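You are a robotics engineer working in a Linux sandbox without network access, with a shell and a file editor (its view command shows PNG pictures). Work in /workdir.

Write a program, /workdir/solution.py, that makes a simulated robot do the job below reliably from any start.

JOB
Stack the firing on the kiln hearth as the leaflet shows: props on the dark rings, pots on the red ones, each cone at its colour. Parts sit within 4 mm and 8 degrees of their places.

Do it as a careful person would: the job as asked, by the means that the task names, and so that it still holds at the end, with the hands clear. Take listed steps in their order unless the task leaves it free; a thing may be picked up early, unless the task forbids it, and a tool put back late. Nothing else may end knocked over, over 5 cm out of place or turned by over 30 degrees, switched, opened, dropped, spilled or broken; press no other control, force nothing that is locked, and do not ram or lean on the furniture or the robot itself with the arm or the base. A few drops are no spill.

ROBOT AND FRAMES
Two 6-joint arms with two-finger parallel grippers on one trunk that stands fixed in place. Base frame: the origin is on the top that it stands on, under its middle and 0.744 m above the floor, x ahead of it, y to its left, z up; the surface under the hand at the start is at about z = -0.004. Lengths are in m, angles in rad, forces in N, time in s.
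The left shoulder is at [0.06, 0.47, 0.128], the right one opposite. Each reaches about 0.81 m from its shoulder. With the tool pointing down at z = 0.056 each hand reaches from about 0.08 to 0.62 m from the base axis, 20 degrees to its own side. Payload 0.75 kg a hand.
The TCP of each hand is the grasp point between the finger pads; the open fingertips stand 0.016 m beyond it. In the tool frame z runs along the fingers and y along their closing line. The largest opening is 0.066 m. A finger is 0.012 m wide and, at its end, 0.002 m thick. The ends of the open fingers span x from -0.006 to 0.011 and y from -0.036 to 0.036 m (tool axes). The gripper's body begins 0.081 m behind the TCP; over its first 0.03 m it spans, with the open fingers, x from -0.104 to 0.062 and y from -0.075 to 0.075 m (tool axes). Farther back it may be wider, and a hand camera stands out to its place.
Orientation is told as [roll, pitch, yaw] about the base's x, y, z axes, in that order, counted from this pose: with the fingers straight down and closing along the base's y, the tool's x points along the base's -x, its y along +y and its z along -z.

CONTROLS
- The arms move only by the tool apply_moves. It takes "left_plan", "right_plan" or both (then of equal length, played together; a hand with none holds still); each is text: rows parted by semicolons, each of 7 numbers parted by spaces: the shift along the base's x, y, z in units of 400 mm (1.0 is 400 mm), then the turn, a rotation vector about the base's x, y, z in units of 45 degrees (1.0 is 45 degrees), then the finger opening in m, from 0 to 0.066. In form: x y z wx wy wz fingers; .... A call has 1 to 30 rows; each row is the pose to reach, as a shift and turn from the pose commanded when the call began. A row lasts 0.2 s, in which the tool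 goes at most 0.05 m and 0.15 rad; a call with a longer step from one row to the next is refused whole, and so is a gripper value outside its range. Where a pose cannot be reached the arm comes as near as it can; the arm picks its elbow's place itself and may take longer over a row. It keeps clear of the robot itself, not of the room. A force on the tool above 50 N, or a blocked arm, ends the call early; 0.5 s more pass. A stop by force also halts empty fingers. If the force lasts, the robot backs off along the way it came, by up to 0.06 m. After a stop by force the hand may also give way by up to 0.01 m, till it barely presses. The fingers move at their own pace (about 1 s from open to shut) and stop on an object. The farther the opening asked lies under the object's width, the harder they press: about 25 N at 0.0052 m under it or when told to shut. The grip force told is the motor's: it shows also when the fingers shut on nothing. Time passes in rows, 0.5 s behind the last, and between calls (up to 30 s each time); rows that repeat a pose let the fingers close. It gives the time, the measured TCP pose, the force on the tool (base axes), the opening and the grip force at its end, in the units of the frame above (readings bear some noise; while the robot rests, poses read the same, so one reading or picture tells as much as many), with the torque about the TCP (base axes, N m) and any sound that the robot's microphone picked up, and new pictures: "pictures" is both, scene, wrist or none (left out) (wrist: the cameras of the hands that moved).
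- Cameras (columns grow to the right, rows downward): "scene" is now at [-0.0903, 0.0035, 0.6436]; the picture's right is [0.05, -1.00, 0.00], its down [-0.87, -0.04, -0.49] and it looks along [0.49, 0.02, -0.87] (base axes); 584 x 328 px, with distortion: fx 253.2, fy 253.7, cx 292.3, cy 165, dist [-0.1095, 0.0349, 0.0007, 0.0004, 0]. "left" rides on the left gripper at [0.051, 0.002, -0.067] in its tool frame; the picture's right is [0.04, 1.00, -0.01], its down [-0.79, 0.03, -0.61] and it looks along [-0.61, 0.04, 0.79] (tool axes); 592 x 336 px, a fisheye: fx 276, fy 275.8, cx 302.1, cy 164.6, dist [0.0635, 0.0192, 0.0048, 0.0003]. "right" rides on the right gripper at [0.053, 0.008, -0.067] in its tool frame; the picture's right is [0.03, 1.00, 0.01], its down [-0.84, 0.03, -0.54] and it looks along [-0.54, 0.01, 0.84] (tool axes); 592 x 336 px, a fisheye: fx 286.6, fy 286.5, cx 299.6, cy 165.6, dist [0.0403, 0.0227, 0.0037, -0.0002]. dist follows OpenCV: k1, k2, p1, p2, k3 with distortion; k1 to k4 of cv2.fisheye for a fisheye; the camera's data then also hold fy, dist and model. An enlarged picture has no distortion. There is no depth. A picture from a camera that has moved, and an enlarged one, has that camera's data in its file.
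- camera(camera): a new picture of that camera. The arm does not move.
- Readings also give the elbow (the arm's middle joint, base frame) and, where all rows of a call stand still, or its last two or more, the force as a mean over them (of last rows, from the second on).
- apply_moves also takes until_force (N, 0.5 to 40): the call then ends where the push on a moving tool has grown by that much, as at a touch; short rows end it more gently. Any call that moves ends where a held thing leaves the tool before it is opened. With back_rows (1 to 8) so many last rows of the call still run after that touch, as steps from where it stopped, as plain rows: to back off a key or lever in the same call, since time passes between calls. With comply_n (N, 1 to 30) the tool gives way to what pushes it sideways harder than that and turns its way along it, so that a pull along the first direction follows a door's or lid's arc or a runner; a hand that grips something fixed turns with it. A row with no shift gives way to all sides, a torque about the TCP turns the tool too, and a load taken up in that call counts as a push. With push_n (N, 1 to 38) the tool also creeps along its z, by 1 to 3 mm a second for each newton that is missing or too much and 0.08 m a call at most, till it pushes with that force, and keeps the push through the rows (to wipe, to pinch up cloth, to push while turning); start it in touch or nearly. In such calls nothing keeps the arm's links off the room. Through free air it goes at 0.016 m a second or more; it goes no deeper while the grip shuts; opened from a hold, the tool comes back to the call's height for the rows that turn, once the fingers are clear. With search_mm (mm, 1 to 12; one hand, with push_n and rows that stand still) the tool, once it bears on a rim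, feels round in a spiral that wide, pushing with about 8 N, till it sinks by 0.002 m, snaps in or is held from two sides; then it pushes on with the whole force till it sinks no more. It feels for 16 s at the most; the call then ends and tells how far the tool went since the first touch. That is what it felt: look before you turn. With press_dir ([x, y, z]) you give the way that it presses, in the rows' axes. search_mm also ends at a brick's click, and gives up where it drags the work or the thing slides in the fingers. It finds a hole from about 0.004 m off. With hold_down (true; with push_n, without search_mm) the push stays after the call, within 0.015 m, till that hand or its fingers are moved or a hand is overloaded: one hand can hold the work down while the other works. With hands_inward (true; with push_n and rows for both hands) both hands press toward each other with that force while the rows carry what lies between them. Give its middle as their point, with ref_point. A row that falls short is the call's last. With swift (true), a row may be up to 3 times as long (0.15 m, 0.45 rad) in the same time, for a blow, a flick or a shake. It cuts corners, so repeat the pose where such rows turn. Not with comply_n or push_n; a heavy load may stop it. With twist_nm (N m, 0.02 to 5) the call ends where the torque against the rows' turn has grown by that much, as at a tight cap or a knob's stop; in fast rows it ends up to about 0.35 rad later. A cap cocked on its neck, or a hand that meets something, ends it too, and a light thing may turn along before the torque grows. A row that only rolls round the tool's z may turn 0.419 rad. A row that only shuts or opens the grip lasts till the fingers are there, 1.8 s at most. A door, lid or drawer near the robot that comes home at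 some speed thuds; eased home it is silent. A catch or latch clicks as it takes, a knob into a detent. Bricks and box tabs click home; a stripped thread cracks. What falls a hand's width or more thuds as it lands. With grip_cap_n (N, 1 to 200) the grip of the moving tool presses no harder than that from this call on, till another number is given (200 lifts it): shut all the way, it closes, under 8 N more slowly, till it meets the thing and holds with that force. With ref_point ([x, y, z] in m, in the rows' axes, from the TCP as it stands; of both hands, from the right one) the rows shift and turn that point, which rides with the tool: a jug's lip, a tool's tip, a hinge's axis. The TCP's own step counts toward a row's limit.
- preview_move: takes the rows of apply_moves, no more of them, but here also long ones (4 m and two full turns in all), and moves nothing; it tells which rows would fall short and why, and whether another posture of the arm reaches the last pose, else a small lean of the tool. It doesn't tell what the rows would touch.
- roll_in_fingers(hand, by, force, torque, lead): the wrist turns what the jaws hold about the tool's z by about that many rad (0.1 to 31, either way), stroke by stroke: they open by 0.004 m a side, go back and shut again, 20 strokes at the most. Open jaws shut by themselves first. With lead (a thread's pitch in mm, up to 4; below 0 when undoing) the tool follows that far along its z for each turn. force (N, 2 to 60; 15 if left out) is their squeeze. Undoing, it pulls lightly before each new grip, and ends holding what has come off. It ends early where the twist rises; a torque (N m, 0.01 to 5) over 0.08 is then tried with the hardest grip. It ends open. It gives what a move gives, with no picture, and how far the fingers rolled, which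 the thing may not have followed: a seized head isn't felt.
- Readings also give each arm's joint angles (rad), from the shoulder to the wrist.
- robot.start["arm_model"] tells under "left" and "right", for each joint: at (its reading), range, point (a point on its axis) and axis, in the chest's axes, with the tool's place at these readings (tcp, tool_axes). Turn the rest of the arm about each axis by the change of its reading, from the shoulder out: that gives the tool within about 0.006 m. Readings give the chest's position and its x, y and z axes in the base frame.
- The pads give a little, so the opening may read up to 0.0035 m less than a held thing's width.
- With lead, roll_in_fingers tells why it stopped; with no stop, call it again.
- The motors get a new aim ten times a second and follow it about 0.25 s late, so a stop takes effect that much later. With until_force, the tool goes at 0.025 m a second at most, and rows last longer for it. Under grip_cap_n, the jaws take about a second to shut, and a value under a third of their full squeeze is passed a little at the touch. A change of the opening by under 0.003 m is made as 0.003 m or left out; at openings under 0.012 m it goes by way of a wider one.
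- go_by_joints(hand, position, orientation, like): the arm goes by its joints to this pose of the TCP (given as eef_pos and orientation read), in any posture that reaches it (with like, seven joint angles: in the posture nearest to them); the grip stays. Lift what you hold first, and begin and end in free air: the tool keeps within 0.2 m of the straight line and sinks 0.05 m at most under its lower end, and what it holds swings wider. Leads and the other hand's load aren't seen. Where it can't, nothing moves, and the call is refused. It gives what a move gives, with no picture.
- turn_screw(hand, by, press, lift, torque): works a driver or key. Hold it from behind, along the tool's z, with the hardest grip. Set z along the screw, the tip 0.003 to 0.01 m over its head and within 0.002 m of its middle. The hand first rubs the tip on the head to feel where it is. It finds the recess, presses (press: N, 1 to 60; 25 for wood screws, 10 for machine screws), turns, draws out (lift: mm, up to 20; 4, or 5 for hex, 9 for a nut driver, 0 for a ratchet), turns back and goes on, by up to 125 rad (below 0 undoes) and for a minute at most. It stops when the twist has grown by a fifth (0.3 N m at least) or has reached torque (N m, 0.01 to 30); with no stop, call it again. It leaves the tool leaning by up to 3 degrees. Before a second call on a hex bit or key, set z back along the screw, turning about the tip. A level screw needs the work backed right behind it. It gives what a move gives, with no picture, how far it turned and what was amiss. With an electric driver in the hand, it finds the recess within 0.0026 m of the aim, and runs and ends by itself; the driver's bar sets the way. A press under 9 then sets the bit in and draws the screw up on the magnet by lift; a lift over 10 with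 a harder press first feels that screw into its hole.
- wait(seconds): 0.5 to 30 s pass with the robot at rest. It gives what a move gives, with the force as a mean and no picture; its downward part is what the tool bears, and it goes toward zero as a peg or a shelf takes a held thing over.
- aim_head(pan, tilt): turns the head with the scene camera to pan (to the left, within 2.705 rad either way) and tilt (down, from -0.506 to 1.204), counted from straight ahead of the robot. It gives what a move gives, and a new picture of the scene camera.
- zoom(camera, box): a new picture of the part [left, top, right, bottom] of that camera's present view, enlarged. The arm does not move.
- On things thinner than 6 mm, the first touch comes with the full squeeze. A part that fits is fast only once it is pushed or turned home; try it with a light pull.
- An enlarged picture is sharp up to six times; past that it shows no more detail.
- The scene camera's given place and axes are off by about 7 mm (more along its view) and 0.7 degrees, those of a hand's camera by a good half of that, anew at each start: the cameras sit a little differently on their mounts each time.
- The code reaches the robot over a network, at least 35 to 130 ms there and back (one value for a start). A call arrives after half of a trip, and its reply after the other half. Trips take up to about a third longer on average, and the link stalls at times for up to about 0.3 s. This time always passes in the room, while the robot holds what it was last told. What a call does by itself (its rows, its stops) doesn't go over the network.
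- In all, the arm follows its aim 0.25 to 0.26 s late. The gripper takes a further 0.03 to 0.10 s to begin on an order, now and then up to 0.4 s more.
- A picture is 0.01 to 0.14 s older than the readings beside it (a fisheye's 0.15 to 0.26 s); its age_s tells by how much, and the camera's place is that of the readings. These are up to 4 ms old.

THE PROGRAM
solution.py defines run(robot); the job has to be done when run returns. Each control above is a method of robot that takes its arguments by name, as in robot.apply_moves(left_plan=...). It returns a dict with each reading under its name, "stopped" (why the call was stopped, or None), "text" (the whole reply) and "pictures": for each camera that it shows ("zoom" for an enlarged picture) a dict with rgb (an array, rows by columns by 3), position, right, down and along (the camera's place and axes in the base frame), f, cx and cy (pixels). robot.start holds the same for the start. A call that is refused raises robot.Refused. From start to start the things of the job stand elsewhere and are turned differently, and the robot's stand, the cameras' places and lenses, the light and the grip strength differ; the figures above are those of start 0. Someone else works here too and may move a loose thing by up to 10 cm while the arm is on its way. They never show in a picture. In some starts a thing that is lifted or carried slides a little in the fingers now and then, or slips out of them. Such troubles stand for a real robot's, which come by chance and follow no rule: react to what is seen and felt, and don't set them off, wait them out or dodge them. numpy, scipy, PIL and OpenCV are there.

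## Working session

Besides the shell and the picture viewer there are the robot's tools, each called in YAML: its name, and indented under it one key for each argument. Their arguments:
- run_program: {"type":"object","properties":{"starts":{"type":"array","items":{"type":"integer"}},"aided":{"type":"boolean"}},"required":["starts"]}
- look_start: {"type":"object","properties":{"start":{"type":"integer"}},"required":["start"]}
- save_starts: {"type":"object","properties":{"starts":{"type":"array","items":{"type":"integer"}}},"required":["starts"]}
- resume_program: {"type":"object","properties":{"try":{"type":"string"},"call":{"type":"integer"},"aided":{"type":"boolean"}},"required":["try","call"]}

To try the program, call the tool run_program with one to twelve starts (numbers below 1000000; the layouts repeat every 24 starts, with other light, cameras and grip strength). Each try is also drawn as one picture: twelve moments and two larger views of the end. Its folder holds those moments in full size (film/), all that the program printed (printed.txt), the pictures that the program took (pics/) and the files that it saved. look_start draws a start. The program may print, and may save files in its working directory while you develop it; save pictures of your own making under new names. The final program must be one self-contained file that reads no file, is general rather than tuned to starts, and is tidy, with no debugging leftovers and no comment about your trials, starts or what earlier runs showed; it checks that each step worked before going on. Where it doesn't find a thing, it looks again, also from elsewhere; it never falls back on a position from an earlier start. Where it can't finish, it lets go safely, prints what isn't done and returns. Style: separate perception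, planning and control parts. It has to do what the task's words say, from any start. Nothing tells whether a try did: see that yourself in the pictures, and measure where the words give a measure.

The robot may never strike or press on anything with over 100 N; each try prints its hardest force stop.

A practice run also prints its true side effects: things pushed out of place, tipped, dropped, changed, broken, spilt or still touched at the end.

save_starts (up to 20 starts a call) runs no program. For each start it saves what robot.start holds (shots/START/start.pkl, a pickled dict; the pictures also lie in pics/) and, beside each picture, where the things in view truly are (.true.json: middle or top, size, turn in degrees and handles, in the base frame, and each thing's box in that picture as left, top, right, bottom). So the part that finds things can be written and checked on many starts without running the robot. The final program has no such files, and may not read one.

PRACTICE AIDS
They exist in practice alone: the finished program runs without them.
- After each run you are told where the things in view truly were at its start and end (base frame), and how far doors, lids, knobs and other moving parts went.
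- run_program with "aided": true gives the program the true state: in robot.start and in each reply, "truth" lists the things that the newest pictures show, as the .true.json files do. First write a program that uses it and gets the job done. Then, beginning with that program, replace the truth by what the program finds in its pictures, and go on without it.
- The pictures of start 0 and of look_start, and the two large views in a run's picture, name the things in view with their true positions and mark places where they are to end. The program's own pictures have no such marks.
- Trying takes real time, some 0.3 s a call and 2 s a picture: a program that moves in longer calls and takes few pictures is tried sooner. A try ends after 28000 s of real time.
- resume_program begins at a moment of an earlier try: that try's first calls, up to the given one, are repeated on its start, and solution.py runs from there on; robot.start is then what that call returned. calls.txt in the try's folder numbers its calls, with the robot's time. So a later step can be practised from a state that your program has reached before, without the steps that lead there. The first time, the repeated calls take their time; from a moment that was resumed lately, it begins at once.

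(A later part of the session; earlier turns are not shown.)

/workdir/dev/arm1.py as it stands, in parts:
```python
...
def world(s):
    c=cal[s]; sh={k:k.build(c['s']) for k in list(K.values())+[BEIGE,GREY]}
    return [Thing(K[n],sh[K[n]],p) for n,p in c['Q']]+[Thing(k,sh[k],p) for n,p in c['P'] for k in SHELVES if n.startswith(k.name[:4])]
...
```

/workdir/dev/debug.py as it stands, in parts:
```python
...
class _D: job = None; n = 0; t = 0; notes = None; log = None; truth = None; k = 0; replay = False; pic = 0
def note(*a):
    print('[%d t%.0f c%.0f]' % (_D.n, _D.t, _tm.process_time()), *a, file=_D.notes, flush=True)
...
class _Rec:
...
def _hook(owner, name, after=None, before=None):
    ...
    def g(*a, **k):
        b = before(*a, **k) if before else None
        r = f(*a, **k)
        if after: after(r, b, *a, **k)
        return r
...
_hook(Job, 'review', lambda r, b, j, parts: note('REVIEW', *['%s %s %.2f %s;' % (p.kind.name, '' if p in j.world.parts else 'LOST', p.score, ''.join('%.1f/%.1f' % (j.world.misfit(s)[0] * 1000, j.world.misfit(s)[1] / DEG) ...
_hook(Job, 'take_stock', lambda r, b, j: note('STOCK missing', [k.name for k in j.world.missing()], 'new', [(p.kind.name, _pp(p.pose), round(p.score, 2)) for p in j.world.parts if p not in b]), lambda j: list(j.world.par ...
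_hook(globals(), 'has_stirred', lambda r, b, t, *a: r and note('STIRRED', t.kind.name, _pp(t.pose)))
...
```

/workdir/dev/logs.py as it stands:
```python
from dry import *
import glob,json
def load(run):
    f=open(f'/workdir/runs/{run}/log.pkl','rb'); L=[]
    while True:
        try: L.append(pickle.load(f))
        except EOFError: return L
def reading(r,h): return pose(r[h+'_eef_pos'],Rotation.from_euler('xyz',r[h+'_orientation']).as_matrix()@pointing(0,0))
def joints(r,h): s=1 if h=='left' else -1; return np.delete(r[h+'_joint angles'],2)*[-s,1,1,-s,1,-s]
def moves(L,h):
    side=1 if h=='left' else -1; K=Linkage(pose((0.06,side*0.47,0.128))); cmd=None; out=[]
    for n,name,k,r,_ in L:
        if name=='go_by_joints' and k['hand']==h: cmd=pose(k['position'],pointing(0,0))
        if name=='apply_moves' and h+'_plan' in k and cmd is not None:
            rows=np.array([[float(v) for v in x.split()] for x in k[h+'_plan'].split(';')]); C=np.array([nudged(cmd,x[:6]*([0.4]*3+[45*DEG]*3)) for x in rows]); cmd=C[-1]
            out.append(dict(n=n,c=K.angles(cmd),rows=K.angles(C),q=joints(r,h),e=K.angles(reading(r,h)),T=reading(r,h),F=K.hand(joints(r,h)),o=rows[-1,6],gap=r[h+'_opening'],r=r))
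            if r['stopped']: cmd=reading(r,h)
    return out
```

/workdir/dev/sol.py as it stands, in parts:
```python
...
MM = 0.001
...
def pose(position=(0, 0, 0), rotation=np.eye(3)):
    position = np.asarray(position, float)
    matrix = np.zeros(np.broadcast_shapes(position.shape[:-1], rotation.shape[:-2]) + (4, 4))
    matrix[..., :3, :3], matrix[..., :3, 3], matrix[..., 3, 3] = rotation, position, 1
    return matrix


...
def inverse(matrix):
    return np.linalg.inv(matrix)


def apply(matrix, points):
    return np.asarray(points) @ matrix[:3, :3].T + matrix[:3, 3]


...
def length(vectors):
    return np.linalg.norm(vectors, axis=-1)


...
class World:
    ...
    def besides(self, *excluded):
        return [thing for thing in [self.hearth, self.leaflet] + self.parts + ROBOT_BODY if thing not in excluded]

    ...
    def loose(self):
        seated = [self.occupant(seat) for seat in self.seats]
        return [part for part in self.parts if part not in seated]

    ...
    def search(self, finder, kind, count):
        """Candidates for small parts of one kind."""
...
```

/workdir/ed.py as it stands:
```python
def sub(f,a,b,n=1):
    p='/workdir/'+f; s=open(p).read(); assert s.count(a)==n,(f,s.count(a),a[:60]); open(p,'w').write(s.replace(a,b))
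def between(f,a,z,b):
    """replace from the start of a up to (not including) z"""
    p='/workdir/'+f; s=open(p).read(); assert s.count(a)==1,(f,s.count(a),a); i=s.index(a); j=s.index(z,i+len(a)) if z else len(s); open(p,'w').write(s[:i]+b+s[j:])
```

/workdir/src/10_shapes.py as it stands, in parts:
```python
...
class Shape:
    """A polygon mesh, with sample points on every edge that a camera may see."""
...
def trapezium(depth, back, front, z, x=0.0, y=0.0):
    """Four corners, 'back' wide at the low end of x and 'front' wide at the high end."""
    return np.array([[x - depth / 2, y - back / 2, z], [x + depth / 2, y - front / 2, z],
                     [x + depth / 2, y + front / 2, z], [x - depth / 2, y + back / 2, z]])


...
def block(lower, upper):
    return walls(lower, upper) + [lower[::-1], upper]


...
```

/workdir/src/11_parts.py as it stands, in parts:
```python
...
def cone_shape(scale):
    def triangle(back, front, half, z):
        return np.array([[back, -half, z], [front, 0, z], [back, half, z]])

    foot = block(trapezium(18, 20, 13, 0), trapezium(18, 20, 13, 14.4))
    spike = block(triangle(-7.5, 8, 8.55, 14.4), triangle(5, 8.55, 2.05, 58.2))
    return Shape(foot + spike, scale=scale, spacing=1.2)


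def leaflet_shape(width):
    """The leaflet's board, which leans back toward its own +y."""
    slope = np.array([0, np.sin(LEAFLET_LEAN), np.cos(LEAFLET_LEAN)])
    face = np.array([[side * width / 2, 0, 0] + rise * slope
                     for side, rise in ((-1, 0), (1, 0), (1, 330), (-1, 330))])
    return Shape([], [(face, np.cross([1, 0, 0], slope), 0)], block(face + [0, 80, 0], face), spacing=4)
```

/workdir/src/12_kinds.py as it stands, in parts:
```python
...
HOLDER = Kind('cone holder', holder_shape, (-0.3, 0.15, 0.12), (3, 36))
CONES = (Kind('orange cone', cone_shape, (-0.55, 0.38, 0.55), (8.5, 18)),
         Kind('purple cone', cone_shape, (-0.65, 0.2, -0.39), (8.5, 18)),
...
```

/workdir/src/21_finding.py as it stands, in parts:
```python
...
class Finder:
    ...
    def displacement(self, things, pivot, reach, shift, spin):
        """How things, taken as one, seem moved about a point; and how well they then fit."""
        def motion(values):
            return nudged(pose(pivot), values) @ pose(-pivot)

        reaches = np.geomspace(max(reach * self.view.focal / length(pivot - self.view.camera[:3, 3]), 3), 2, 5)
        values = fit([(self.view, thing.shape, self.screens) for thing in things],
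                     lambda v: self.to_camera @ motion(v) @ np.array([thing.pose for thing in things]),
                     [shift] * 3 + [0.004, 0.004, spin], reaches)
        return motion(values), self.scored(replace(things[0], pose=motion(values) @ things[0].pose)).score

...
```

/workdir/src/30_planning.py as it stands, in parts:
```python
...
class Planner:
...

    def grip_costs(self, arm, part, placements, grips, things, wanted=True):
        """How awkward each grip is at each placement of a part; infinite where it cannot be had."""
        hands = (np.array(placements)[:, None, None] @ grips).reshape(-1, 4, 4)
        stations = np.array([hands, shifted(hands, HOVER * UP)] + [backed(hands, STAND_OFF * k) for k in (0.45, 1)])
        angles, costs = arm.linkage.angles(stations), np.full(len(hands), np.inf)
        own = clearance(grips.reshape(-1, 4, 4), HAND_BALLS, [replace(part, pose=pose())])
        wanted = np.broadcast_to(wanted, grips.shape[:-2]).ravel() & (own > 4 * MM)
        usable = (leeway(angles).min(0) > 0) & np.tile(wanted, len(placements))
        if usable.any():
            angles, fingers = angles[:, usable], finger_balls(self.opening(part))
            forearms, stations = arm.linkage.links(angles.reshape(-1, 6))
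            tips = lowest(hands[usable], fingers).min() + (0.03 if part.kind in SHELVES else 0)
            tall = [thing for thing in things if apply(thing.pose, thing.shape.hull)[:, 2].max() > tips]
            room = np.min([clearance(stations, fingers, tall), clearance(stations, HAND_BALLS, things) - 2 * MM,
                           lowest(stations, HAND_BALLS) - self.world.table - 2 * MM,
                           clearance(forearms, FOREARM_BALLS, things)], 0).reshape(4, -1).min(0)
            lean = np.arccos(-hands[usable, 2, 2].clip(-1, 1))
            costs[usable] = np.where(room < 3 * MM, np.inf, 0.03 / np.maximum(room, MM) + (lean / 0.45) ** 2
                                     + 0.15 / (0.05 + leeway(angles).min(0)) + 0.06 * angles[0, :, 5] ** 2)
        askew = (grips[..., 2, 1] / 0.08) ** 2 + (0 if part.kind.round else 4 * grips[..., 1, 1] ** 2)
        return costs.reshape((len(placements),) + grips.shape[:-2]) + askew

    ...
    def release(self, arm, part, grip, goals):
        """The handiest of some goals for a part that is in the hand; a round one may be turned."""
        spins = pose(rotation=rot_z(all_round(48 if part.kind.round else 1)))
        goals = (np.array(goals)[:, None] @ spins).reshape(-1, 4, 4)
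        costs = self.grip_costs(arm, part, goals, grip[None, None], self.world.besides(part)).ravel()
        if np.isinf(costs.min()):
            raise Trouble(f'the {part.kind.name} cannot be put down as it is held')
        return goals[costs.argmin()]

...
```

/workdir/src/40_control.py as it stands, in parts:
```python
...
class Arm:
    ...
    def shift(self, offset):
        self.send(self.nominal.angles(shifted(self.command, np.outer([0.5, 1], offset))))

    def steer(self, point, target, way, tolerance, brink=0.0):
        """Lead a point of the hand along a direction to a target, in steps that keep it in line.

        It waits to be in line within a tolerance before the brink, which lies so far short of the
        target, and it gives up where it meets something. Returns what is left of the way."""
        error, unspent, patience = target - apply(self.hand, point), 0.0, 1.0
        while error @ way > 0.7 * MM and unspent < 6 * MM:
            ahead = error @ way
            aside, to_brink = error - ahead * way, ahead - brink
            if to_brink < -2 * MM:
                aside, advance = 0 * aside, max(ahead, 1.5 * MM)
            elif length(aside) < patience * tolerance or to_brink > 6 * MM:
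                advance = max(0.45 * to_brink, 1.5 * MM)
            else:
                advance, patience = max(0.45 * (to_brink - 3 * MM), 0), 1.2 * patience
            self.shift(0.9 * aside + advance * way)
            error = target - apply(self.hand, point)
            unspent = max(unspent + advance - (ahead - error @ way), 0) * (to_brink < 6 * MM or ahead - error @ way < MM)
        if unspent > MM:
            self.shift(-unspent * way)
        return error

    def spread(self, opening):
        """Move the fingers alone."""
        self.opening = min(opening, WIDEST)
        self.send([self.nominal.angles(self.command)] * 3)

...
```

View /workdir/runs/017_start0/film.png

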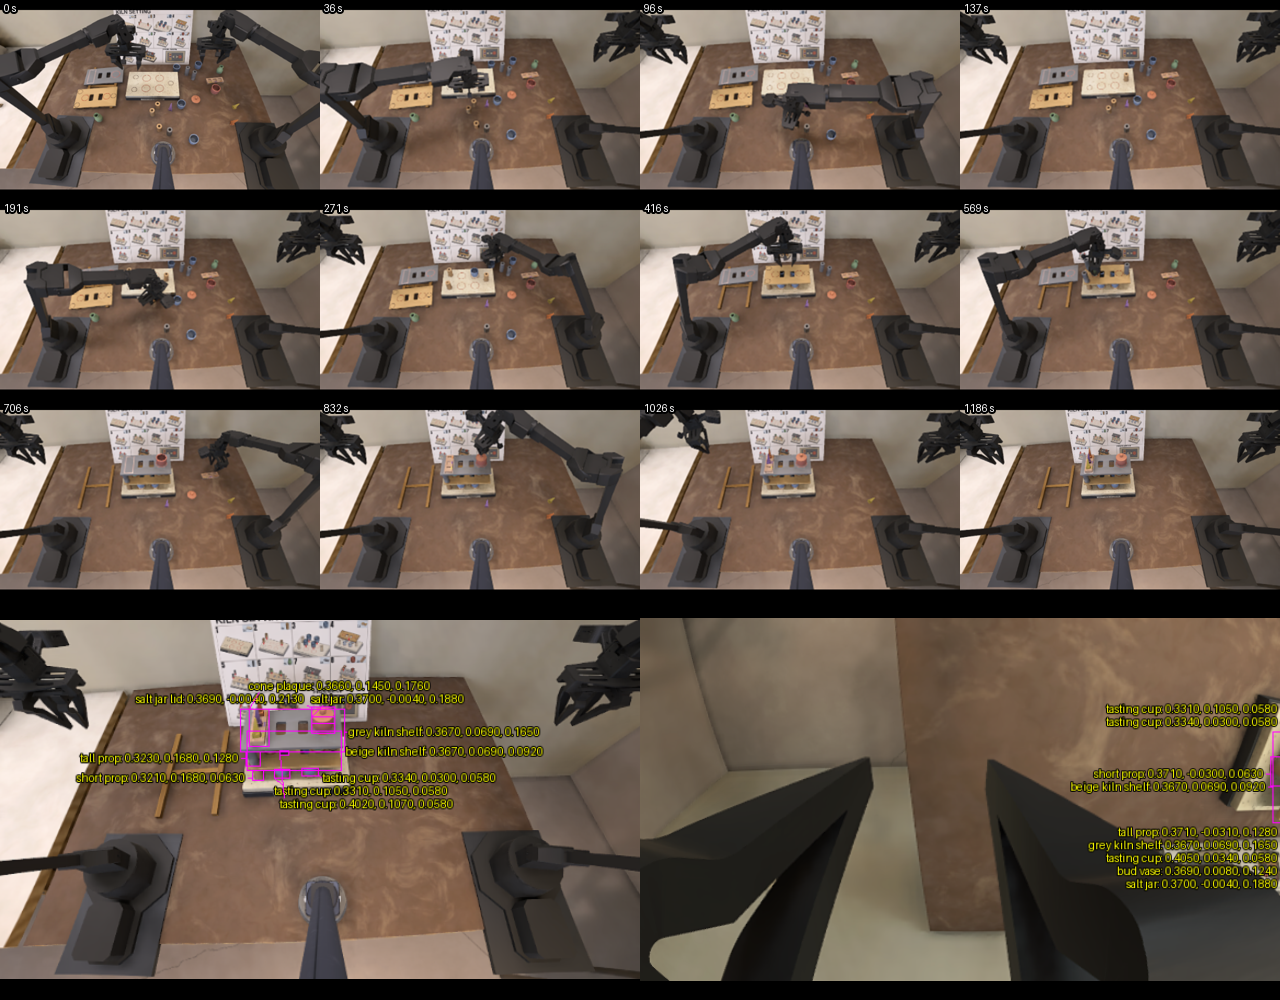

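```bash
cd /workdir; sed -n '/MOVE lid/,$p' runs/017_start0/notes.txt | grep -v -E "glide|near" | sed 's/ t[0-9]* c[0-9]*\]//' | cut -c1-190
```

```text
[528 MOVE lid right seat cost 4.8 lean 20 from [ 296.3 -169.4   -3.9] yaw -0 tilt 0 to [371.   -4.5 200.6] yaw 84 tilt 0
[538   steer 20.3/0.9 12.1/0.2 5.4/0.8 3.0/0.3 1.1/0.3 0.3/0.9
[539   spread 0.0 -> 14.0 force 24 [ 0.8 -0.6 -1. ] [-0.2 -0.2  0.1]
[544   held lid 0.89 [-0.4 -0.5  0.8] [-0.3  0.4 -0. ]
[544   base jar 0.92 [ 0.9  0.1 -0. ] [-0.  0.  0.]
[546   held lid 0.92 [-0.1 -0.1  0.1] [-0.  0. -0.]
[546   base jar 0.83 [ 0.9 -0.3  0.1] [ 0.  -0.1  0.1]
[555   steer 13.8/1.7 12.9/0.6 10.5/0.6 8.9/0.4 5.4/0.7 5.4/0.5 5.7/0.3 4.2/1.6 -0.4/1.1 0.8/1.1
[556   spread 32.6 -> 33.0 force 0 [-0.1 -0.4  2.4] [ 0.1 -0.1  0.1]
[560 REVIEW jar  0.77 0.9/0.0; cone holder  0.93 1.2/0.4; lid  0.82 0.8/0.0;
[561 MOVE orange cone right ASIDE cost 16.9 lean 0 from [ 163.2 -345.6   -3.9] yaw -109 tilt 0 to [150.    0.   -3.9] yaw -150 tilt 0
[570   steer 21.4/1.4 10.7/0.6 5.8/0.5 3.4/0.2 0.9/0.3 -0.4/0.3
[571   spread 0.0 -> 17.4 force 25 [ 0.1  0.1 -0.2] [0. 0. 0.]
[575   held orange cone 0.97 [-0.2  0.2 -0. ] [-0.1  0.4 -0.1]
[577   held orange cone 0.98 [-0.  -0.   0.1] [ 0.  -0.  -0.1]
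[587   steer 16.0/2.8 10.0/1.0 6.5/1.0 2.7/1.2 1.3/1.4 1.2/0.9 1.2/1.2 1.1/2.1 1.1/3.5 1.1/2.4 1.1/0.7
[588   spread 34.5 -> 34.3 force 0 [-0.2 -3.2 -2.1] [-0.6  0.1  0.1]
[593 REVIEW orange cone  0.92 ;
[594 MOVE orange cone left seat cost 3.5 lean 0 from [151.   -1.4  -3.9] yaw -150 tilt 0 to [398.4 146.4 177.5] yaw -88 tilt 0
[602   steer 20.1/2.0 11.5/1.9 4.3/1.2 0.5/1.6
[603   spread 0.0 -> 16.5 force 25 [-0.3  0.  -0.1] [0.  0.2 0.1]
[608   held orange cone 0.98 [ 0.1 -0.  -0.3] [ 0.   0.1 -0.5]
[608   base cone holder 0.84 [ 0.6  0.1 -0. ] [-0.  -0.1 -0.3]
[610   held orange cone 0.98 [-0.  -0.  -0.1] [0.  0.1 0. ]
[610   base cone holder 0.86 [ 0.7  0.1 -0.4] [ 0.  -0.1 -0.3]
[621   steer 16.3/2.0 15.8/0.6 11.0/0.7 9.7/0.8 7.4/0.4 7.3/0.5 4.3/0.3 2.2/0.4 2.2/0.5 2.2/1.4 2.3/1.7 6.3/2.9
[622   spread 34.5 -> 34.4 force 0 [-0.7 -0.9 -0.1] [-0.2  0.3  0. ]
[626 REVIEW jar  0.77 0.9/0.0; cone holder  0.95 3.1/0.6; lid  0.79 0.8/0.0; orange cone  0.89 1.3/1.2;
[627 MOVE cone holder left seat cost 4.7 lean 0 from [363.5 146.5 170.4] yaw -88 tilt 0 to [366.5 145.7 170.4] yaw -89 tilt 0
[640   steer 21.9/0.3 13.2/0.9 5.8/1.0 2.5/1.1 2.5/1.3 2.6/0.8 0.8/1.0 -0.9/0.6 -0.9/0.5
[641   spread 0.0 -> 34.4 force 25 [-0.1 -0.1 -0. ] [-0.  -0.   0.1]
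[644   held cone holder 0.82 [-0.1 -0.   0.2] [-0.6 -0.4 -0. ]
[644   base grey shelf 0.49 [-0.2  0.5 -1.2] [0.1 0.  0.1]
[646   held cone holder 0.82 [-0.  0.  0.] [ 0.2 -0.  -0. ]
[646   base grey shelf 0.39 [ 0.6  0.2 -1.2] [ 0.  -0.   0.1]
[654   steer 13.8/0.5 8.4/0.9 1.9/1.6 1.5/1.5 1.1/0.5 1.1/0.5 1.1/1.0 0.6/1.6 0.7/1.1
[655   spread 52.1 -> 52.4 force 0 [-0.1  0.2  0.1] [ 0.1  0.  -0. ]
[660 REVIEW jar  0.77 0.9/0.0; cone holder  0.90 1.0/0.5; lid  0.78 0.7/0.0; orange cone  0.86 1.4/0.5;
[661 MOVE purple cone left seat cost 9.3 lean -10 from [233.5 -31.9  -3.9] yaw -15 tilt 0 to [367.4 145.2 177.5] yaw -89 tilt 0
[673   steer 23.5/2.0 9.6/0.3 5.8/0.7 3.4/1.1 3.3/0.8 3.4/0.8 0.5/0.6 -0.2/0.8
[674   spread 0.0 -> 16.7 force 26 [-0.2  0.5  0.1] [ 0.2 -0.   0.3]
[679   held purple cone 0.97 [-0.5  0.2 -0.1] [0.  0.  0.2]
[679   base cone holder 0.84 [ 0.3  0.3 -0.3] [ 0. -0. -0.]
[681   held purple cone 0.93 [ 0.1  0.5 -0.3] [ 0.7 -0.4  0.2]
[681   base cone holder 0.85 [ 0.5  0.5 -0.3] [ 0.  -0.  -0.1]
[693   steer 14.6/0.4 9.8/0.3 8.2/0.7 7.9/0.5 6.9/0.9 5.5/0.5 5.0/0.8 2.6/0.5 1.6/1.0 1.5/1.5 1.6/1.4 1.5/1.3 1.5/0.7
[694   spread 34.5 -> 34.6 force 0 [-0.9  0.9 -1.5] [ 0.4  0.3 -0.1]
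[699 REVIEW jar  0.85 1.1/0.0; cone holder  0.97 1.0/0.5; lid  0.77 0.8/0.0; orange cone  0.87 1.5/0.2; purple cone  0.87 1.4/0.4;
[700 MOVE yellow cone right ASIDE cost 7.4 lean 0 from [ 255.3 -377.8   -3.9] yaw -175 tilt 0 to [150.  -60.   -3.9] yaw 180 tilt 0
[709   steer 20.4/0.9 11.5/1.2 6.0/0.5 3.5/1.3 1.7/0.1 0.2/0.3
[710   spread 0.0 -> 16.5 force 25 [-0.2 -0.1 -0.5] [-0.   0.1  0. ]
[715   held yellow cone 0.97 [-0.  -0.3  0.2] [-0.2 -0.1  1. ]
[717   held yellow cone 0.94 [0. 0. 0.] [ 0. -0.  0.]
[725   steer 14.8/0.6 8.0/0.5 4.5/0.8 1.4/0.9 1.4/0.6 1.6/1.2 1.6/1.9 1.5/3.0 1.5/2.4
[726   spread 34.5 -> 34.4 force 0 [-0.6 -2.  -0.8] [-0.4  0.2 -0.1]
[731 REVIEW yellow cone  0.97 ;
[732 MOVE yellow cone left seat cost 4.1 lean 10 from [150.3 -58.5  -3.9] yaw 180 tilt 0 to [334.  144.3 177.5] yaw -89 tilt 0
[742   steer 22.5/1.8 12.6/0.5 7.5/0.2 4.5/0.5 2.5/0.5 -2.6/1.9
[743   spread 0.0 -> 16.5 force 25 [-0.2  0.  -0.1] [-0.   0.1 -0. ]
[744 TROUBLE the yellow cone cannot be put down as it is held
[756   steer 42.7/0.5 34.1/1.0 25.5/1.8 14.2/0.5 8.1/0.6 4.5/0.5 3.8/1.2 4.0/2.0 4.0/2.2 4.0/2.2 3.9/1.8
[757   spread 34.5 -> 34.4 force 0 [-3.   4.9 -3.6] [1.  0.1 0.1]
[771 REVIEW jar  0.86 1.1/0.0; cone holder  0.96 1.0/0.5; lid  0.77 0.7/0.0; orange cone  0.94 1.5/0.4; purple cone  0.87 1.4/0.4;
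[772 STOCK missing [] new []
[772 MOVE yellow cone left seat cost 4.1 lean 10 from [150.3  -1.3  -3.9] yaw 180 tilt 0 to [334.  144.3 177.5] yaw -89 tilt 0
[783   steer 21.2/1.1 10.7/0.8 6.7/0.6 2.5/0.7 1.4/0.6 0.7/0.5 0.4/1.2
[784   spread 0.0 -> 16.5 force 25 [-0.2  0.  -0. ] [ 0.   0.1 -0.1]
[789   held yellow cone 0.99 [ 0.2  0.1 -0.4] [0.1 0.1 0.1]
[789   base cone holder 0.87 [0.2 0.1 0.5] [-0.   0.   0.3]
[791   held yellow cone 0.99 [ 0.  -0.  -0.1] [-0.   0.1 -0.1]
[791   base cone holder 0.86 [0.5 0.4 0. ] [ 0.  -0.   0.1]
[801   steer 15.0/0.7 11.3/1.0 9.4/0.7 7.3/1.3 7.4/1.3 7.4/1.3 8.5/1.2 8.9/0.9 9.0/0.5 9.1/1.0 11.9/1.0
[803   held yellow cone 0.99 [ 0. -0. -0.] [-0.  0. -0.]
[803   base cone holder 0.86 [ 0.6  0.2 -0.1] [-0.  -0.1 -0. ]
[814   steer 13.6/0.8 13.6/1.0 10.9/1.6 7.7/0.6 6.6/0.3 5.2/0.4 2.2/0.7 1.7/0.2 1.3/1.3 1.2/1.9 1.4/2.1 1.3/1.0
[815   spread 34.5 -> 34.4 force 0 [-0.8 -0.4 -0.3] [-0.1  0.2  0.1]
[819 REVIEW jar  0.87 1.1/0.0; cone holder  0.93 2.6/0.6; lid  0.79 0.9/0.0; orange cone  0.95 1.2/0.0; purple cone  0.95 1.3/0.4; yellow cone  0.92 1.5/0.8;
[820 END
```

```bash
cd /workdir && cat > dev/stat.py <<'EOF'
import re,sys,collections,numpy as np
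Z=collections.defaultdict(list); S=collections.defaultdict(list)
for f in sys.argv[1:]:
    z=None
    for l in open(f+'/notes.txt'):
        if 'MOVE' in l: z=0;k=0
        m=re.search(r'  (near|held|base) (.*?) (\d\.\d\d) \[(.*?)\]',l)
        if m:
            n=m[2].split()[-1] if m[2].endswith('cone') else m[2]; S[m[1],n].append(float(m[3]))
            if m[1]=='near' and z is not None:
                z+=float(m[4].split()[2]); k+=1
                if k==2: Z[n].append(round(z,1))
for k,v in Z.items(): print(k,'dz %.1f +- %.1f'%(np.mean(v),np.std(v)),len(v))
print({' '.join(k):(min(v),round(float(np.median(v)),2)) for k,v in S.items()})
EOF
mv dev/stat.py dev/zstat.py; python3 dev/zstat.py runs/017* runs/016* runs/012*; sed -n '/MOVE lid/,$p' runs/017_start1/notes.txt | grep -E "MOVE|steer|REVIEW" | sed 's/ t[0-9]* c[0-9]*\]//' | cut -c1-170
```

```text
short prop dz -0.1 +- 0.5 17
cup dz 0.2 +- 0.6 18
beige shelf dz 1.3 +- 0.2 4
tall prop dz 0.1 +- 0.4 10
vase dz 0.3 +- 0.4 6
grey shelf dz 0.8 +- 0.4 3
jar dz 0.6 +- 0.2 3
cone holder dz 0.3 +- 0.6 8
lid dz 0.1 +- 0.1 3
cone dz 1.9 +- 0.3 13
{'near short prop': (0.04, 0.98), 'held short prop': (0.91, 0.94), 'base hearth': (0.0, 0.49), 'near cup': (0.0, 0.96), 'held cup': (0.91, 0.95), 'near beige shelf': (0.53, 0.87), 'held beige shelf': (0.74, 0.76), 'near tall prop': (0.0, 0.97), 'held tall prop': (0.94, 0.96), 'base beige shelf': (0.46, 0.77), 'near vase': (0.89, 0.96), 'held vase': (0.89, 0.96), 'near grey shelf': (0.69, 0.89), 'held grey shelf': (0.67, 0.7), 'near jar': (0.89, 0.95), 'held jar': (0.94, 0.96), 'base grey shelf': (0.28, 0.61), 'near cone holder': (0.84, 0.91), 'held cone holder': (0.69, 0.85), 'near lid': (0.89, 0.92), 'held lid': (0.89, 0.9), 'base jar': (0.83, 0.9), 'near cone': (0.54, 0.96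), 'held cone': (0.9, 0.98), 'base cone holder': (0.6, 0.85)}
[613 MOVE lid right seat cost 4.0 lean 10 from [ 388.9 -243.7   -9.2] yaw 0 tilt 0 to [337.  -57.6 213.1] yaw -62 tilt 0
[623   steer 20.9/2.3 11.0/0.9 4.6/0.6 2.7/0.3 2.7/0.2 1.2/0.2 -1.4/0.2
[643   steer 13.9/2.0 10.4/0.8 9.5/0.9 9.5/1.2 10.3/1.1 10.3/0.6 10.3/0.2 10.3/0.7 7.8/1.2 4.8/1.0 0.7/0.8 -0.6/0.9 -0.1/0.9
[648 REVIEW jar  0.89 0.3/0.0; cone holder  0.97 1.8/0.2; lid  0.87 1.6/0.0;
[649 MOVE orange cone right ASIDE cost 7.0 lean 0 from [ 359.5 -380.4   -9.2] yaw -60 tilt 0 to [150.    0.   -9.2] yaw 0 tilt 0
[657   steer 20.8/2.2 12.1/0.5 5.3/1.2 2.2/1.4 0.6/1.3
[673   steer 14.1/1.2 5.7/0.9 2.8/1.3 2.2/1.1 2.2/0.6 2.1/0.5 2.1/1.8 2.0/3.3 2.0/3.3
[679 REVIEW orange cone  0.85 ;
[680 MOVE orange cone left seat cost 3.9 lean -10 from [150.9   2.5  -9.2] yaw -0 tilt 0 to [378.5 102.9 188. ] yaw -91 tilt 0
[689   steer 19.1/1.0 13.0/1.1 6.5/1.1 2.2/0.5 -0.6/0.4
[707   steer 17.4/0.6 11.7/0.1 9.0/0.1 6.8/0.6 5.8/0.6 5.5/0.0 2.7/0.2 2.7/0.3 2.6/0.8 2.6/1.3 8.2/2.8
[713 REVIEW jar  0.91 0.3/0.0; cone holder  0.89 0.4/0.7; lid  0.87 1.6/0.0; orange cone  0.85 2.1/0.3;
[714 MOVE purple cone right ASIDE cost 8.3 lean -10 from [ 378.9 -183.4   -9.2] yaw -33 tilt 0 to [150.  -60.   -9.2] yaw 180 tilt 0
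[725   steer 20.0/1.7 10.9/0.8 5.2/0.9 2.2/1.0 0.7/1.5 -1.1/2.7
[742   steer 14.9/1.6 9.1/0.5 4.3/0.4 2.7/0.3 2.4/0.3 2.4/0.3 2.4/0.3 2.4/0.8 2.4/0.7
[748 REVIEW purple cone  0.96 ;
[749 MOVE purple cone left seat cost 3.9 lean 10 from [151.6 -60.   -9.2] yaw -180 tilt 0 to [341.6 104.9 188. ] yaw -91 tilt 0
[759   steer 19.4/0.6 9.0/1.9 3.1/2.6 2.2/2.3 2.3/2.6 -2.0/2.3
[777   steer 14.3/1.3 10.4/1.3 10.3/1.3 10.4/0.2 8.9/0.3 7.7/0.7 5.0/0.4 2.4/0.3 2.2/0.2 2.3/1.5 2.3/1.5 4.9/3.2
[782 REVIEW jar  0.91 0.4/0.0; cone holder  0.93 1.8/1.1; lid  0.87 1.6/0.0; orange cone  0.80 2.2/0.9; purple cone  0.88 2.4/0.1;
[783 MOVE yellow cone right ASIDE cost 9.8 lean -20 from [  58.8 -342.4   -9.2] yaw 180 tilt 0 to [150.  -60.   -9.2] yaw 180 tilt 0
[793   steer 20.1/0.4 11.0/1.4 6.2/0.5 3.8/0.5 1.3/0.1 0.3/1.3
[809   steer 13.6/0.5 7.4/0.6 3.5/0.5 2.4/0.8 2.3/0.6 2.3/0.6 2.3/0.6 2.2/0.5 2.2/0.5
[815 REVIEW yellow cone  0.95 ;
[816 MOVE yellow cone left seat cost 3.9 lean 10 from [151.3 -60.5  -9.2] yaw 179 tilt 0 to [304.6 107.  188. ] yaw -90 tilt 0
[825   steer 19.7/2.0 12.6/0.8 5.4/1.2 1.8/2.3 0.1/2.1
[844   steer 17.1/1.5 11.4/0.6 8.6/1.1 8.6/1.1 8.2/0.4 8.0/0.2 6.8/0.7 5.6/0.7 3.1/0.6 1.9/0.5 1.8/0.8 1.9/0.8 3.0/2.5
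[850 REVIEW jar  0.90 0.4/0.0; cone holder  0.96 2.9/0.6; lid  0.85 1.6/0.0; orange cone  0.82 2.0/0.0; purple cone  0.89 2.5/0.7; yellow cone  0.87 1.5/0.5;
[851 MOVE cone holder left seat cost 7.4 lean 20 from [340.6 108.  180.3] yaw -91 tilt 0 to [341.3 105.1 180.3] yaw -92 tilt 0
[862   steer 20.6/0.3 10.6/1.1 6.7/0.7 3.5/0.4 1.9/0.7 1.2/0.6 -0.4/0.0
[878   steer 12.0/1.7 7.5/1.4 3.4/1.6 2.8/1.3 0.9/0.9 1.0/1.4 1.1/2.1 0.8/2.3 0.7/2.2 0.6/0.6 0.9/0.1
[884 REVIEW jar  0.89 0.5/0.0; cone holder  0.82 0.5/0.4; lid  0.86 1.6/0.0; orange cone  0.92 2.1/0.7; purple cone  0.91 2.1/0.2; yellow cone  0.84 1.3/0.2;
```

```bash
cd /workdir/dev && python3 - <<'EOF'
from logs import *
L=load('017_start0'); names={}
for n,name,k,r,_ in L:
    for t in r.get('truth') or []: names[t['name'] if 'name' in t else str(list(t.values())[0])]=(n,t)
for k,(n,t) in names.items(): print(n,str(t)[:260])
EOF
```

```text
820 {'name': 'short prop', 'centre': [0.371, -0.03, 0.063], 'size': [0.025, 0.025, 0.049], 'yaw': -109.0, 'tilt': 0, 'foot_top_z': [0.038, 0.087]}
820 {'name': 'tall prop', 'centre': [0.407, 0.17, 0.128], 'size': [0.025, 0.025, 0.064], 'yaw': -35.0, 'tilt': 0, 'foot_top_z': [0.096, 0.16]}
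820 {'name': 'beige kiln shelf', 'centre': [0.367, 0.069, 0.092], 'size': [0.234, 0.122, 0.009], 'yaw': -89.0, 'tilt': 0, 'foot_top_z': [0.087, 0.096]}
820 {'name': 'grey kiln shelf', 'centre': [0.367, 0.069, 0.165], 'size': [0.234, 0.122, 0.009], 'yaw': -89.0, 'tilt': 0, 'foot_top_z': [0.16, 0.169]}
820 {'name': 'tasting cup', 'centre': [0.405, 0.034, 0.058], 'size': [0.043, 0.041, 0.039], 'yaw': 1.0, 'tilt': 0, 'foot_top_z': [0.039, 0.078]}
820 {'name': 'bud vase', 'centre': [0.369, 0.008, 0.124], 'size': [0.037, 0.035, 0.055], 'yaw': 117.0, 'tilt': 0, 'foot_top_z': [0.096, 0.151]}
820 {'name': 'salt jar', 'centre': [0.37, -0.004, 0.188], 'size': [0.049, 0.046, 0.037], 'yaw': -173.0, 'tilt': 0, 'foot_top_z': [0.169, 0.206]}
820 {'name': 'salt jar lid', 'centre': [0.369, -0.004, 0.213], 'size': [0.049, 0.049, 0.026], 'yaw': 141.0, 'tilt': 0, 'foot_top_z': [0.199, 0.226]}
```

```bash
cd /workdir && python3 - <<'EOF'
from ed import *
between('src/11_parts.py','    foot = block(trapezium(18','def leaflet_shape','''    foot = block(trapezium(18, 20, 13, 1.8), trapezium(18, 20, 13, 16.2))
    spike = block(triangle(-7.5, 8, 8.55, 16.2), triangle(5, 8.55, 2.05, 60))
    chamfer = block(trapezium(14.4, 15.6, 10, 0), trapezium(18, 20, 13, 1.8))
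    return Shape(foot + spike, plain=chamfer, scale=scale, spacing=1.2)


''')
sub('src/12_kinds.py','(8.5, 18)','(10.3, 18)',3)
between('src/40_control.py','        error, unspent, patience =','    def spread(','''        error, unspent, patience = target - apply(self.hand, point), 0.0, 1.0
        for _ in range(30):
            ahead = error @ way
            if ahead < 0.8 * MM or unspent > (1.2 * MM if ahead < 2.2 * MM else 5 * MM):
                break
            aside, to_brink = error - ahead * way, ahead - brink
            if length(aside) < patience * tolerance or not -MM < to_brink < 6 * MM:
                advance = max(0.45 * to_brink, 1.5 * MM)
            else:
                advance, patience = max(0.45 * (to_brink - 3 * MM), 0), 1.2 * patience
            self.shift(0.9 * aside + advance * way)
            error = target - apply(self.hand, point)
            progress = ahead - error @ way
            unspent = 0.0 if progress > 0.7 * MM else unspent + advance
        return error

''')
sub('src/30_planning.py','things, wanted=True):\n        """How awkward','things, wanted=True, least=3 * MM):\n        """How awkward')
sub('src/30_planning.py','room < 3 * MM, np.inf','room < least, np.inf')
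sub('src/30_planning.py','self.world.besides(part)).ravel()','self.world.besides(part), least=0).ravel()')
sub('src/21_finding.py','[shift] * 3 + [0.004, 0.004, spin]','[shift, shift, shift / 3, 0.002, 0.002, spin]')
sub('dev/debug.py',"_hook(Job, 'take_stock'","""_hook(Handler, 'inspect', lambda r, b, h, g, base: setattr(_D, 'aim', r))
_hook(Handler, 'let_go', None, lambda h, g: setattr(_D, 'rel', (h.part, (h.arm.hand @ inverse(h.grip))[:3, 3], g[:3, 3], getattr(_D, 'aim', g)[:3, 3])))
_hook(Job, 'check', lambda r, b, j, m=None: m and note('PUT', m.kind.name.split()[-1], int(m not in j.world.loose()), *['%.2f' % v for p in (_D.rel[1], _D.rel[3], m.pose[:3, 3]) for v in (p - _D.rel[2]) * 1000]))
_hook(Job, 'take_stock'""")
EOF
python3 build.py dev/debug.py
```

```text
(no output)
```

run_program:
  starts: [2,3,4,5,9,11]
  aided: true

```text
start 2: the program ran to its end; ended at 623 s after 488 calls; force stops 0; side effects: none; picture: runs/018_start2/film.png
truly, at the start (base frame, m): short prop middle [0.24, 0.099, 0.024], turned -144.0 degrees; short prop middle [0.144, 0.046, 0.024], turned 81.0 degrees; short prop middle [0.311, -0.228, 0.024], turned -108.0 degrees; tall prop middle [0.214, 0.159, 0.032], turned 14.0 degrees; tall prop middle [0.169, 0.301, 0.032], turned 80.0 degrees; tall prop middle [0.517, -0.074, 0.032], turned -142.0 degrees; beige kiln shelf middle [0.502, 0.331, 0.017], turned 95.0 degrees; grey kiln shelf middle [0.316, 0.4, 0.017], turned 89.0 degrees; tasting cup middle [0.338, -0.313, 0.019], turned -74.0 degrees; tasting cup middle [0.402, -0.192, 0.019], turned 145.0 degrees; tasting cup middle [0.094, -0.239, 0.019], turned 109.0 degrees; tasting cup middle [0.521, 0.003, 0.019], turned 54.0 degrees; bud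 vase middle [0.487, -0.324, 0.027], turned 21.0 degrees; bud vase middle [0.402, -0.414, 0.027], turned -140.0 degrees; salt jar middle [0.346, -0.381, 0.018], turned -102.0 degrees; salt jar lid middle [0.184, -0.039, 0.012], turned -88.0 degrees
truly, at the end (base frame, m): short prop middle [0.433, 0.13, 0.07], turned -140.0 degrees; short prop middle [0.341, 0.136, 0.07], turned 108.0 degrees; short prop middle [0.373, -0.082, 0.07], turned -83.0 degrees; tall prop middle [0.434, 0.129, 0.14], turned 33.0 degrees; tall prop middle [0.342, 0.135, 0.14], turned 92.0 degrees; tall prop middle [0.374, -0.08, 0.14], turned -138.0 degrees; beige kiln shelf middle [0.38, 0.025, 0.101], turned -94.0 degrees; grey kiln shelf middle [0.316, 0.4, 0.017], turned 89.0 degrees; tasting cup middle [0.345, 0.069, 0.065], turned 12.0 degrees; tasting cup middle [0.416, -0.014, 0.065], turned 158.0 degrees; tasting cup middle [0.339, -0.011, 0.065], turned -179.0 degrees; tasting cup middle [0.42, 0.065, 0.065], turned 110.0 degrees; bud vase middle [0.494, -0.277, 0.017], turned -40.0 degrees; bud vase middle [0.385, 0.093, 0.135], turned 179.0 degrees; salt jar middle [0.346, -0.381, 0.018], turned -102.0 degrees; salt jar lid middle [0.184, -0.039, 0.012], turned -88.0 degrees
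Looking again: the short prop is not where it was.
Looking again: the right arm was stopped: stopped in row 7 (right hand): the held thing left the tool; the commanded pose is now the measured one.
Looking again: no vase is to be found.
Looking again: no vase is to be found.
Looking again: no vase is to be found.
Looking again: no vase is to be found.
Looking again: no vase is to be found.
CRASH 4, in stack
    move = self.planner.rescue(seats) or self.planner.next_move(seats)
                                         ~~~~~~~~~~~~~~~~~~~~~~^^^^^^^
  File "solution.py", line 1355, in next_move
    raise Trouble(f'no {seat.kind.name} is to be found')
<run_path>.Trouble: no vase is to be found

calls 488 cpu 66

start 3: the program ran to its end; ended at 1119 s after 736 calls; force stops 0; side effects: none; picture: runs/018_start3/film.png
truly, at the start (base frame, m): short prop middle [0.128, -0.113, 0.015], turned 52.0 degrees; short prop middle [0.193, 0.076, 0.015], turned -155.0 degrees; short prop middle [0.167, -0.031, 0.015], turned -67.0 degrees; tall prop middle [0.243, -0.05, 0.022], turned -127.0 degrees; tall prop middle [0.141, 0.101, 0.022], turned 117.0 degrees; tall prop middle [0.26, -0.198, 0.022], turned -124.0 degrees; beige kiln shelf middle [0.245, 0.298, 0.007], turned -90.0 degrees; grey kiln shelf middle [0.424, 0.276, 0.006], turned -101.0 degrees; tasting cup middle [0.413, -0.205, 0.011], turned 0.0 degrees; tasting cup middle [0.112, -0.332, 0.011], turned 71.0 degrees; tasting cup middle [0.417, -0.269, 0.011], turned -15.0 degrees; tasting cup middle [0.298, -0.435, 0.011], turned -119.0 degrees; bud vase middle [0.502, -0.304, 0.018], turned -90.0 degrees; bud vase middle [0.254, 0.01, 0.018], turned -1.0 degrees; salt jar middle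 [0.309, -0.273, 0.01], turned -95.0 degrees; salt jar lid middle [0.502, -0.181, 0.004], turned 60.0 degrees
truly, at the end (base frame, m): short prop middle [0.382, -0.105, 0.056], turned 16.0 degrees; short prop middle [0.36, 0.089, 0.056], turned 176.0 degrees; tall prop middle [0.361, 0.089, 0.118], turned 133.0 degrees; tall prop middle [0.381, -0.104, 0.118], turned -132.0 degrees; beige kiln shelf middle [0.392, -0.01, 0.083], turned -96.0 degrees; grey kiln shelf middle [0.393, -0.01, 0.153], turned -96.0 degrees; tasting cup middle [0.422, -0.05, 0.051], turned -37.0 degrees; tasting cup middle [0.43, 0.021, 0.051], turned -160.0 degrees; tasting cup middle [0.357, -0.042, 0.051], turned 38.0 degrees; tasting cup middle [0.363, 0.027, 0.051], turned -102.0 degrees; bud vase middle [0.385, -0.068, 0.114], turned -37.0 degrees; salt jar middle [0.385, -0.078, 0.175], turned -131.0 degrees; salt jar lid middle [0.385, -0.078, 0.199], turned 23.0 degrees; cone plaque middle [0.398, 0.063, 0.164], turned -96.0 degrees; yellow cone middle [0.367, 0.066, 0.193], turned -96.0 degrees; purple cone middle [0.398, 0.063, 0.193], turned -97.0 degrees
calls 736 cpu 82

start 4: the program ran to its end; ended at 1138 s after 732 calls; force stops 0; side effects: none; picture: runs/018_start4/film.png
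truly, at the start (base frame, m): short prop middle [0.091, 0.08, 0.02], turned -175.0 degrees; short prop middle [0.195, 0.034, 0.02], turned -29.0 degrees; short prop middle [0.077, 0.181, 0.02], turned 180.0 degrees; tall prop middle [0.142, 0.173, 0.028], turned 152.0 degrees; tall prop middle [0.468, 0.027, 0.028], turned 3.0 degrees; tall prop middle [0.373, -0.187, 0.028], turned -56.0 degrees; beige kiln shelf middle [0.257, 0.454, 0.015], turned -98.0 degrees; grey kiln shelf middle [0.423, 0.389, 0.015], turned -110.0 degrees; tasting cup middle [0.518, -0.239, 0.016], turned -109.0 degrees; tasting cup middle [0.371, -0.333, 0.016], turned -178.0 degrees; tasting cup middle [0.217, -0.191, 0.016], turned 5.0 degrees; tasting cup middle [0.265, -0.298, 0.016], turned 11.0 degrees; bud vase middle [0.162, -0.203, 0.024], turned 92.0 degrees; bud vase middle [0.351, -0.229, 0.024], turned 113.0 degrees; salt jar middle [0.273, -0.404, 0.015], turned -130.0 degrees; salt jar lid middle [0.094, 0.009, 0.009], turned 164.0 degrees
truly, at the end (base frame, m): short prop middle [0.399, 0.181, 0.063], turned 147.0 degrees; short prop middle [0.34, -0.016, 0.063], turned -78.0 degrees; short prop middle [0.313, 0.188, 0.063], turned 161.0 degrees; tall prop middle [0.399, 0.181, 0.129], turned -175.0 degrees; tall prop middle [0.314, 0.188, 0.129], turned -145.0 degrees; tall prop middle [0.34, -0.014, 0.129], turned -53.0 degrees; beige kiln shelf middle [0.348, 0.085, 0.092], turned -95.0 degrees; grey kiln shelf middle [0.347, 0.085, 0.166], turned -94.0 degrees; tasting cup middle [0.385, 0.118, 0.059], turned -121.0 degrees; tasting cup middle [0.31, 0.051, 0.059], turned -11.0 degrees; tasting cup middle [0.38, 0.044, 0.059], turned -146.0 degrees; tasting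 cup middle [0.317, 0.125, 0.059], turned -124.0 degrees; bud vase middle [0.352, 0.148, 0.124], turned -116.0 degrees; bud vase middle [0.341, 0.023, 0.124], turned -24.0 degrees; salt jar middle [0.342, 0.013, 0.189], turned 8.0 degrees; salt jar lid middle [0.342, 0.014, 0.214], turned -89.0 degrees
Looking again: the cup is not where it was.
calls 732 cpu 74

start 5: the program ran to its end; ended at 2448 s after 1864 calls; force stops 0; side effects: none; picture: runs/018_start5/film.png
truly, at the start (base frame, m): short prop middle [0.237, -0.11, 0.015], turned 113.0 degrees; short prop middle [0.147, 0.172, 0.015], turned -38.0 degrees; short prop middle [0.257, 0.199, 0.015], turned 14.0 degrees; tall prop middle [0.225, 0.113, 0.023], turned -113.0 degrees; tall prop middle [0.223, -0.003, 0.023], turned -93.0 degrees; tall prop middle [0.4, -0.201, 0.023], turned -54.0 degrees; beige kiln shelf middle [0.421, 0.354, 0.01], turned 79.0 degrees; grey kiln shelf middle [0.245, 0.41, 0.01], turned 92.0 degrees; tasting cup middle [0.326, -0.229, 0.01], turned -72.0 degrees; tasting cup middle [0.175, -0.027, 0.01], turned -148.0 degrees; tasting cup middle [0.438, -0.319, 0.01], turned 24.0 degrees; tasting cup middle [0.484, -0.378, 0.01], turned -12.0 degrees; bud vase middle [0.577, -0.424, 0.018], turned 94.0 degrees; bud vase middle [0.627, -0.277, 0.018], turned -131.0 degrees; salt jar middle [0.215, -0.457, 0.009], turned 109.0 degrees; salt jar lid middle [0.5, -0.001, 0.004], turned -169.0 degrees
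truly, at the end (base frame, m): short prop middle [0.237, -0.11, 0.015], turned 113.0 degrees; short prop middle [0.404, 0.135, 0.057], turned -11.0 degrees; short prop middle [0.257, 0.199, 0.015], turned 14.0 degrees; tall prop middle [0.225, 0.113, 0.023], turned -113.0 degrees; tall prop middle [0.223, -0.003, 0.023], turned -93.0 degrees; tall prop middle [0.4, -0.201, 0.023], turned -54.0 degrees; beige kiln shelf middle [0.421, 0.354, 0.01], turned 79.0 degrees; grey kiln shelf middle [0.245, 0.41, 0.01], turned 92.0 degrees; tasting cup middle [0.326, -0.229, 0.01], turned -72.0 degrees; tasting cup middle [0.175, -0.027, 0.01], turned -148.0 degrees; tasting cup middle [0.438, -0.319, 0.01], turned 24.0 degrees; tasting cup middle [0.484, -0.378, 0.01], turned -12.0 degrees; bud vase middle [0.577, -0.424, 0.018], turned 94.0 degrees; bud vase middle [0.627, -0.277, 0.018], turned -131.0 degrees; salt jar middle [0.215, -0.457, 0.009], turned 109.0 degrees; salt jar lid middle [0.5, -0.001, 0.004], turned -169.0 degrees
CRASH e 1931, in run
    try: _run(_Rec(robot))
         ~~~~^^^^^^^^^^^^^
  File "solution.py", line 1850, in run
    job.stack()
    ~~~~~~~~~^^
  File "solution.py", line 1844, in stack
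    raise Trouble('the parts do not stay in their places')
<run_path>.Trouble: the parts do not stay in their places

calls 1864 cpu 101

start 9: the program ran to its end; ended at 1198 s after 808 calls; force stops 0; side effects: none; picture: runs/018_start9/film.png
truly, at the start (base frame, m): short prop middle [0.229, 0.105, 0.026], turned -70.0 degrees; short prop middle [0.174, 0.134, 0.026], turned -34.0 degrees; short prop middle [0.184, -0.019, 0.026], turned -106.0 degrees; tall prop middle [0.145, 0.082, 0.034], turned 41.0 degrees; tall prop middle [0.196, 0.186, 0.034], turned -83.0 degrees; tall prop middle [0.469, -0.305, 0.034], turned 119.0 degrees; beige kiln shelf middle [0.267, 0.366, 0.019], turned -92.0 degrees; grey kiln shelf middle [0.422, 0.353, 0.019], turned -88.0 degrees; tasting cup middle [0.415, -0.378, 0.021], turned -92.0 degrees; tasting cup middle [0.268, -0.17, 0.021], turned -115.0 degrees; tasting cup middle [0.172, -0.298, 0.021], turned 134.0 degrees; tasting cup middle [0.564, -0.312, 0.021], turned -28.0 degrees; bud vase middle [0.525, -0.444, 0.029], turned 88.0 degrees; bud vase middle [0.096, -0.228, 0.029], turned 32.0 degrees; salt jar middle [0.377, -0.192, 0.02], turned -106.0 degrees; salt jar lid middle [0.609, -0.184, 0.014], turned 151.0 degrees
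truly, at the end (base frame, m): short prop middle [0.336, 0.153, 0.071], turned -87.0 degrees; short prop middle [0.426, 0.148, 0.071], turned 45.0 degrees; short prop middle [0.369, -0.063, 0.071], turned -124.0 degrees; tall prop middle [0.428, 0.148, 0.141], turned 68.0 degrees; tall prop middle [0.336, 0.152, 0.141], turned -71.0 degrees; tall prop middle [0.37, -0.063, 0.141], turned 146.0 degrees; beige kiln shelf middle [0.376, 0.044, 0.102], turned -93.0 degrees; grey kiln shelf middle [0.375, 0.045, 0.18], turned -93.0 degrees; tasting cup middle [0.411, 0.002, 0.066], turned -57.0 degrees; tasting cup middle [0.34, 0.085, 0.066], turned 168.0 degrees; tasting cup middle [0.336, 0.006, 0.066], turned -117.0 degrees; tasting cup middle [0.415, 0.082, 0.066], turned -68.0 degrees; bud vase middle [0.379, 0.112, 0.136], turned -136.0 degrees; bud vase middle [0.372, -0.022, 0.136], turned -153.0 degrees; salt jar middle [0.37, -0.031, 0.205], turned 175.0 degrees; salt jar lid middle [0.37, -0.031, 0.231], turned 178.0 degrees
Looking again: the vase is not where it was.
Looking again: the right arm was stopped: stopped in row 6 (right hand): the held thing left the tool; the commanded pose is now the measured one.
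calls 808 cpu 79

start 11: the program ran to its end; ended at 193 s after 160 calls; force stops 0; side effects: none; picture: runs/018_start11/film.png
truly, at the start (base frame, m): short prop middle [0.165, -0.364, 0.017], turned 5.0 degrees; short prop middle [0.035, -0.079, 0.017], turned -165.0 degrees; short prop middle [0.23, 0.199, 0.017], turned 116.0 degrees; tall prop middle [0.231, 0.023, 0.025], turned 30.0 degrees; tall prop middle [0.134, 0.178, 0.025], turned 140.0 degrees; tall prop middle [0.433, -0.195, 0.025], turned -79.0 degrees; beige kiln shelf middle [0.314, 0.409, 0.009], turned -96.0 degrees; grey kiln shelf middle [0.501, 0.409, 0.01], turned -100.0 degrees; tasting cup middle [0.114, -0.227, 0.012], turned 49.0 degrees; tasting cup middle [0.557, -0.269, 0.012], turned 157.0 degrees; tasting cup middle [0.348, -0.208, 0.012], turned -122.0 degrees; tasting cup middle [0.484, -0.262, 0.012], turned -84.0 degrees; bud vase middle [0.473, -0.332, 0.02], turned 61.0 degrees; bud vase middle [0.336, -0.418, 0.02], turned -82.0 degrees; salt jar middle [0.317, -0.322, 0.011], turned -125.0 degrees; salt jar lid middle [0.226, -0.255, 0.006], turned -7.0 degrees
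truly, at the end (base frame, m): short prop middle [0.165, -0.364, 0.017], turned 5.0 degrees; short prop middle [0.371, -0.044, 0.06], turned 31.0 degrees; short prop middle [0.422, 0.156, 0.06], turned 134.0 degrees; tall prop middle [0.231, 0.023, 0.025], turned 30.0 degrees; tall prop middle [0.134, 0.178, 0.025], turned 140.0 degrees; tall prop middle [0.433, -0.195, 0.025], turned -79.0 degrees; beige kiln shelf middle [0.314, 0.409, 0.009], turned -96.0 degrees; grey kiln shelf middle [0.501, 0.409, 0.01], turned -100.0 degrees; tasting cup middle [0.114, -0.227, 0.012], turned 49.0 degrees; tasting cup middle [0.557, -0.269, 0.012], turned 157.0 degrees; tasting cup middle [0.348, -0.208, 0.012], turned -122.0 degrees; tasting cup middle [0.484, -0.262, 0.012], turned -84.0 degrees; bud vase middle [0.473, -0.332, 0.02], turned 61.0 degrees; bud vase middle [0.336, -0.418, 0.02], turned -82.0 degrees; salt jar middle [0.317, -0.322, 0.011], turned -125.0 degrees; salt jar lid middle [0.226, -0.255, 0.006], turned -7.0 degrees
Looking again: no short prop is to be found.
Looking again: no short prop is to be found.
Looking again: no short prop is to be found.
Looking again: no short prop is to be found.
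Looking again: no short prop is to be found.
CRASH stack
    move = self.planner.rescue(seats) or self.planner.next_move(seats)
                                         ~~~~~~~~~~~~~~~~~~~~~~^^^^^^^
  File "solution.py", line 1355, in next_move
    raise Trouble(f'no {seat.kind.name} is to be found')
<run_path>.Trouble: no short prop is to be found

calls 160 cpu 39
```

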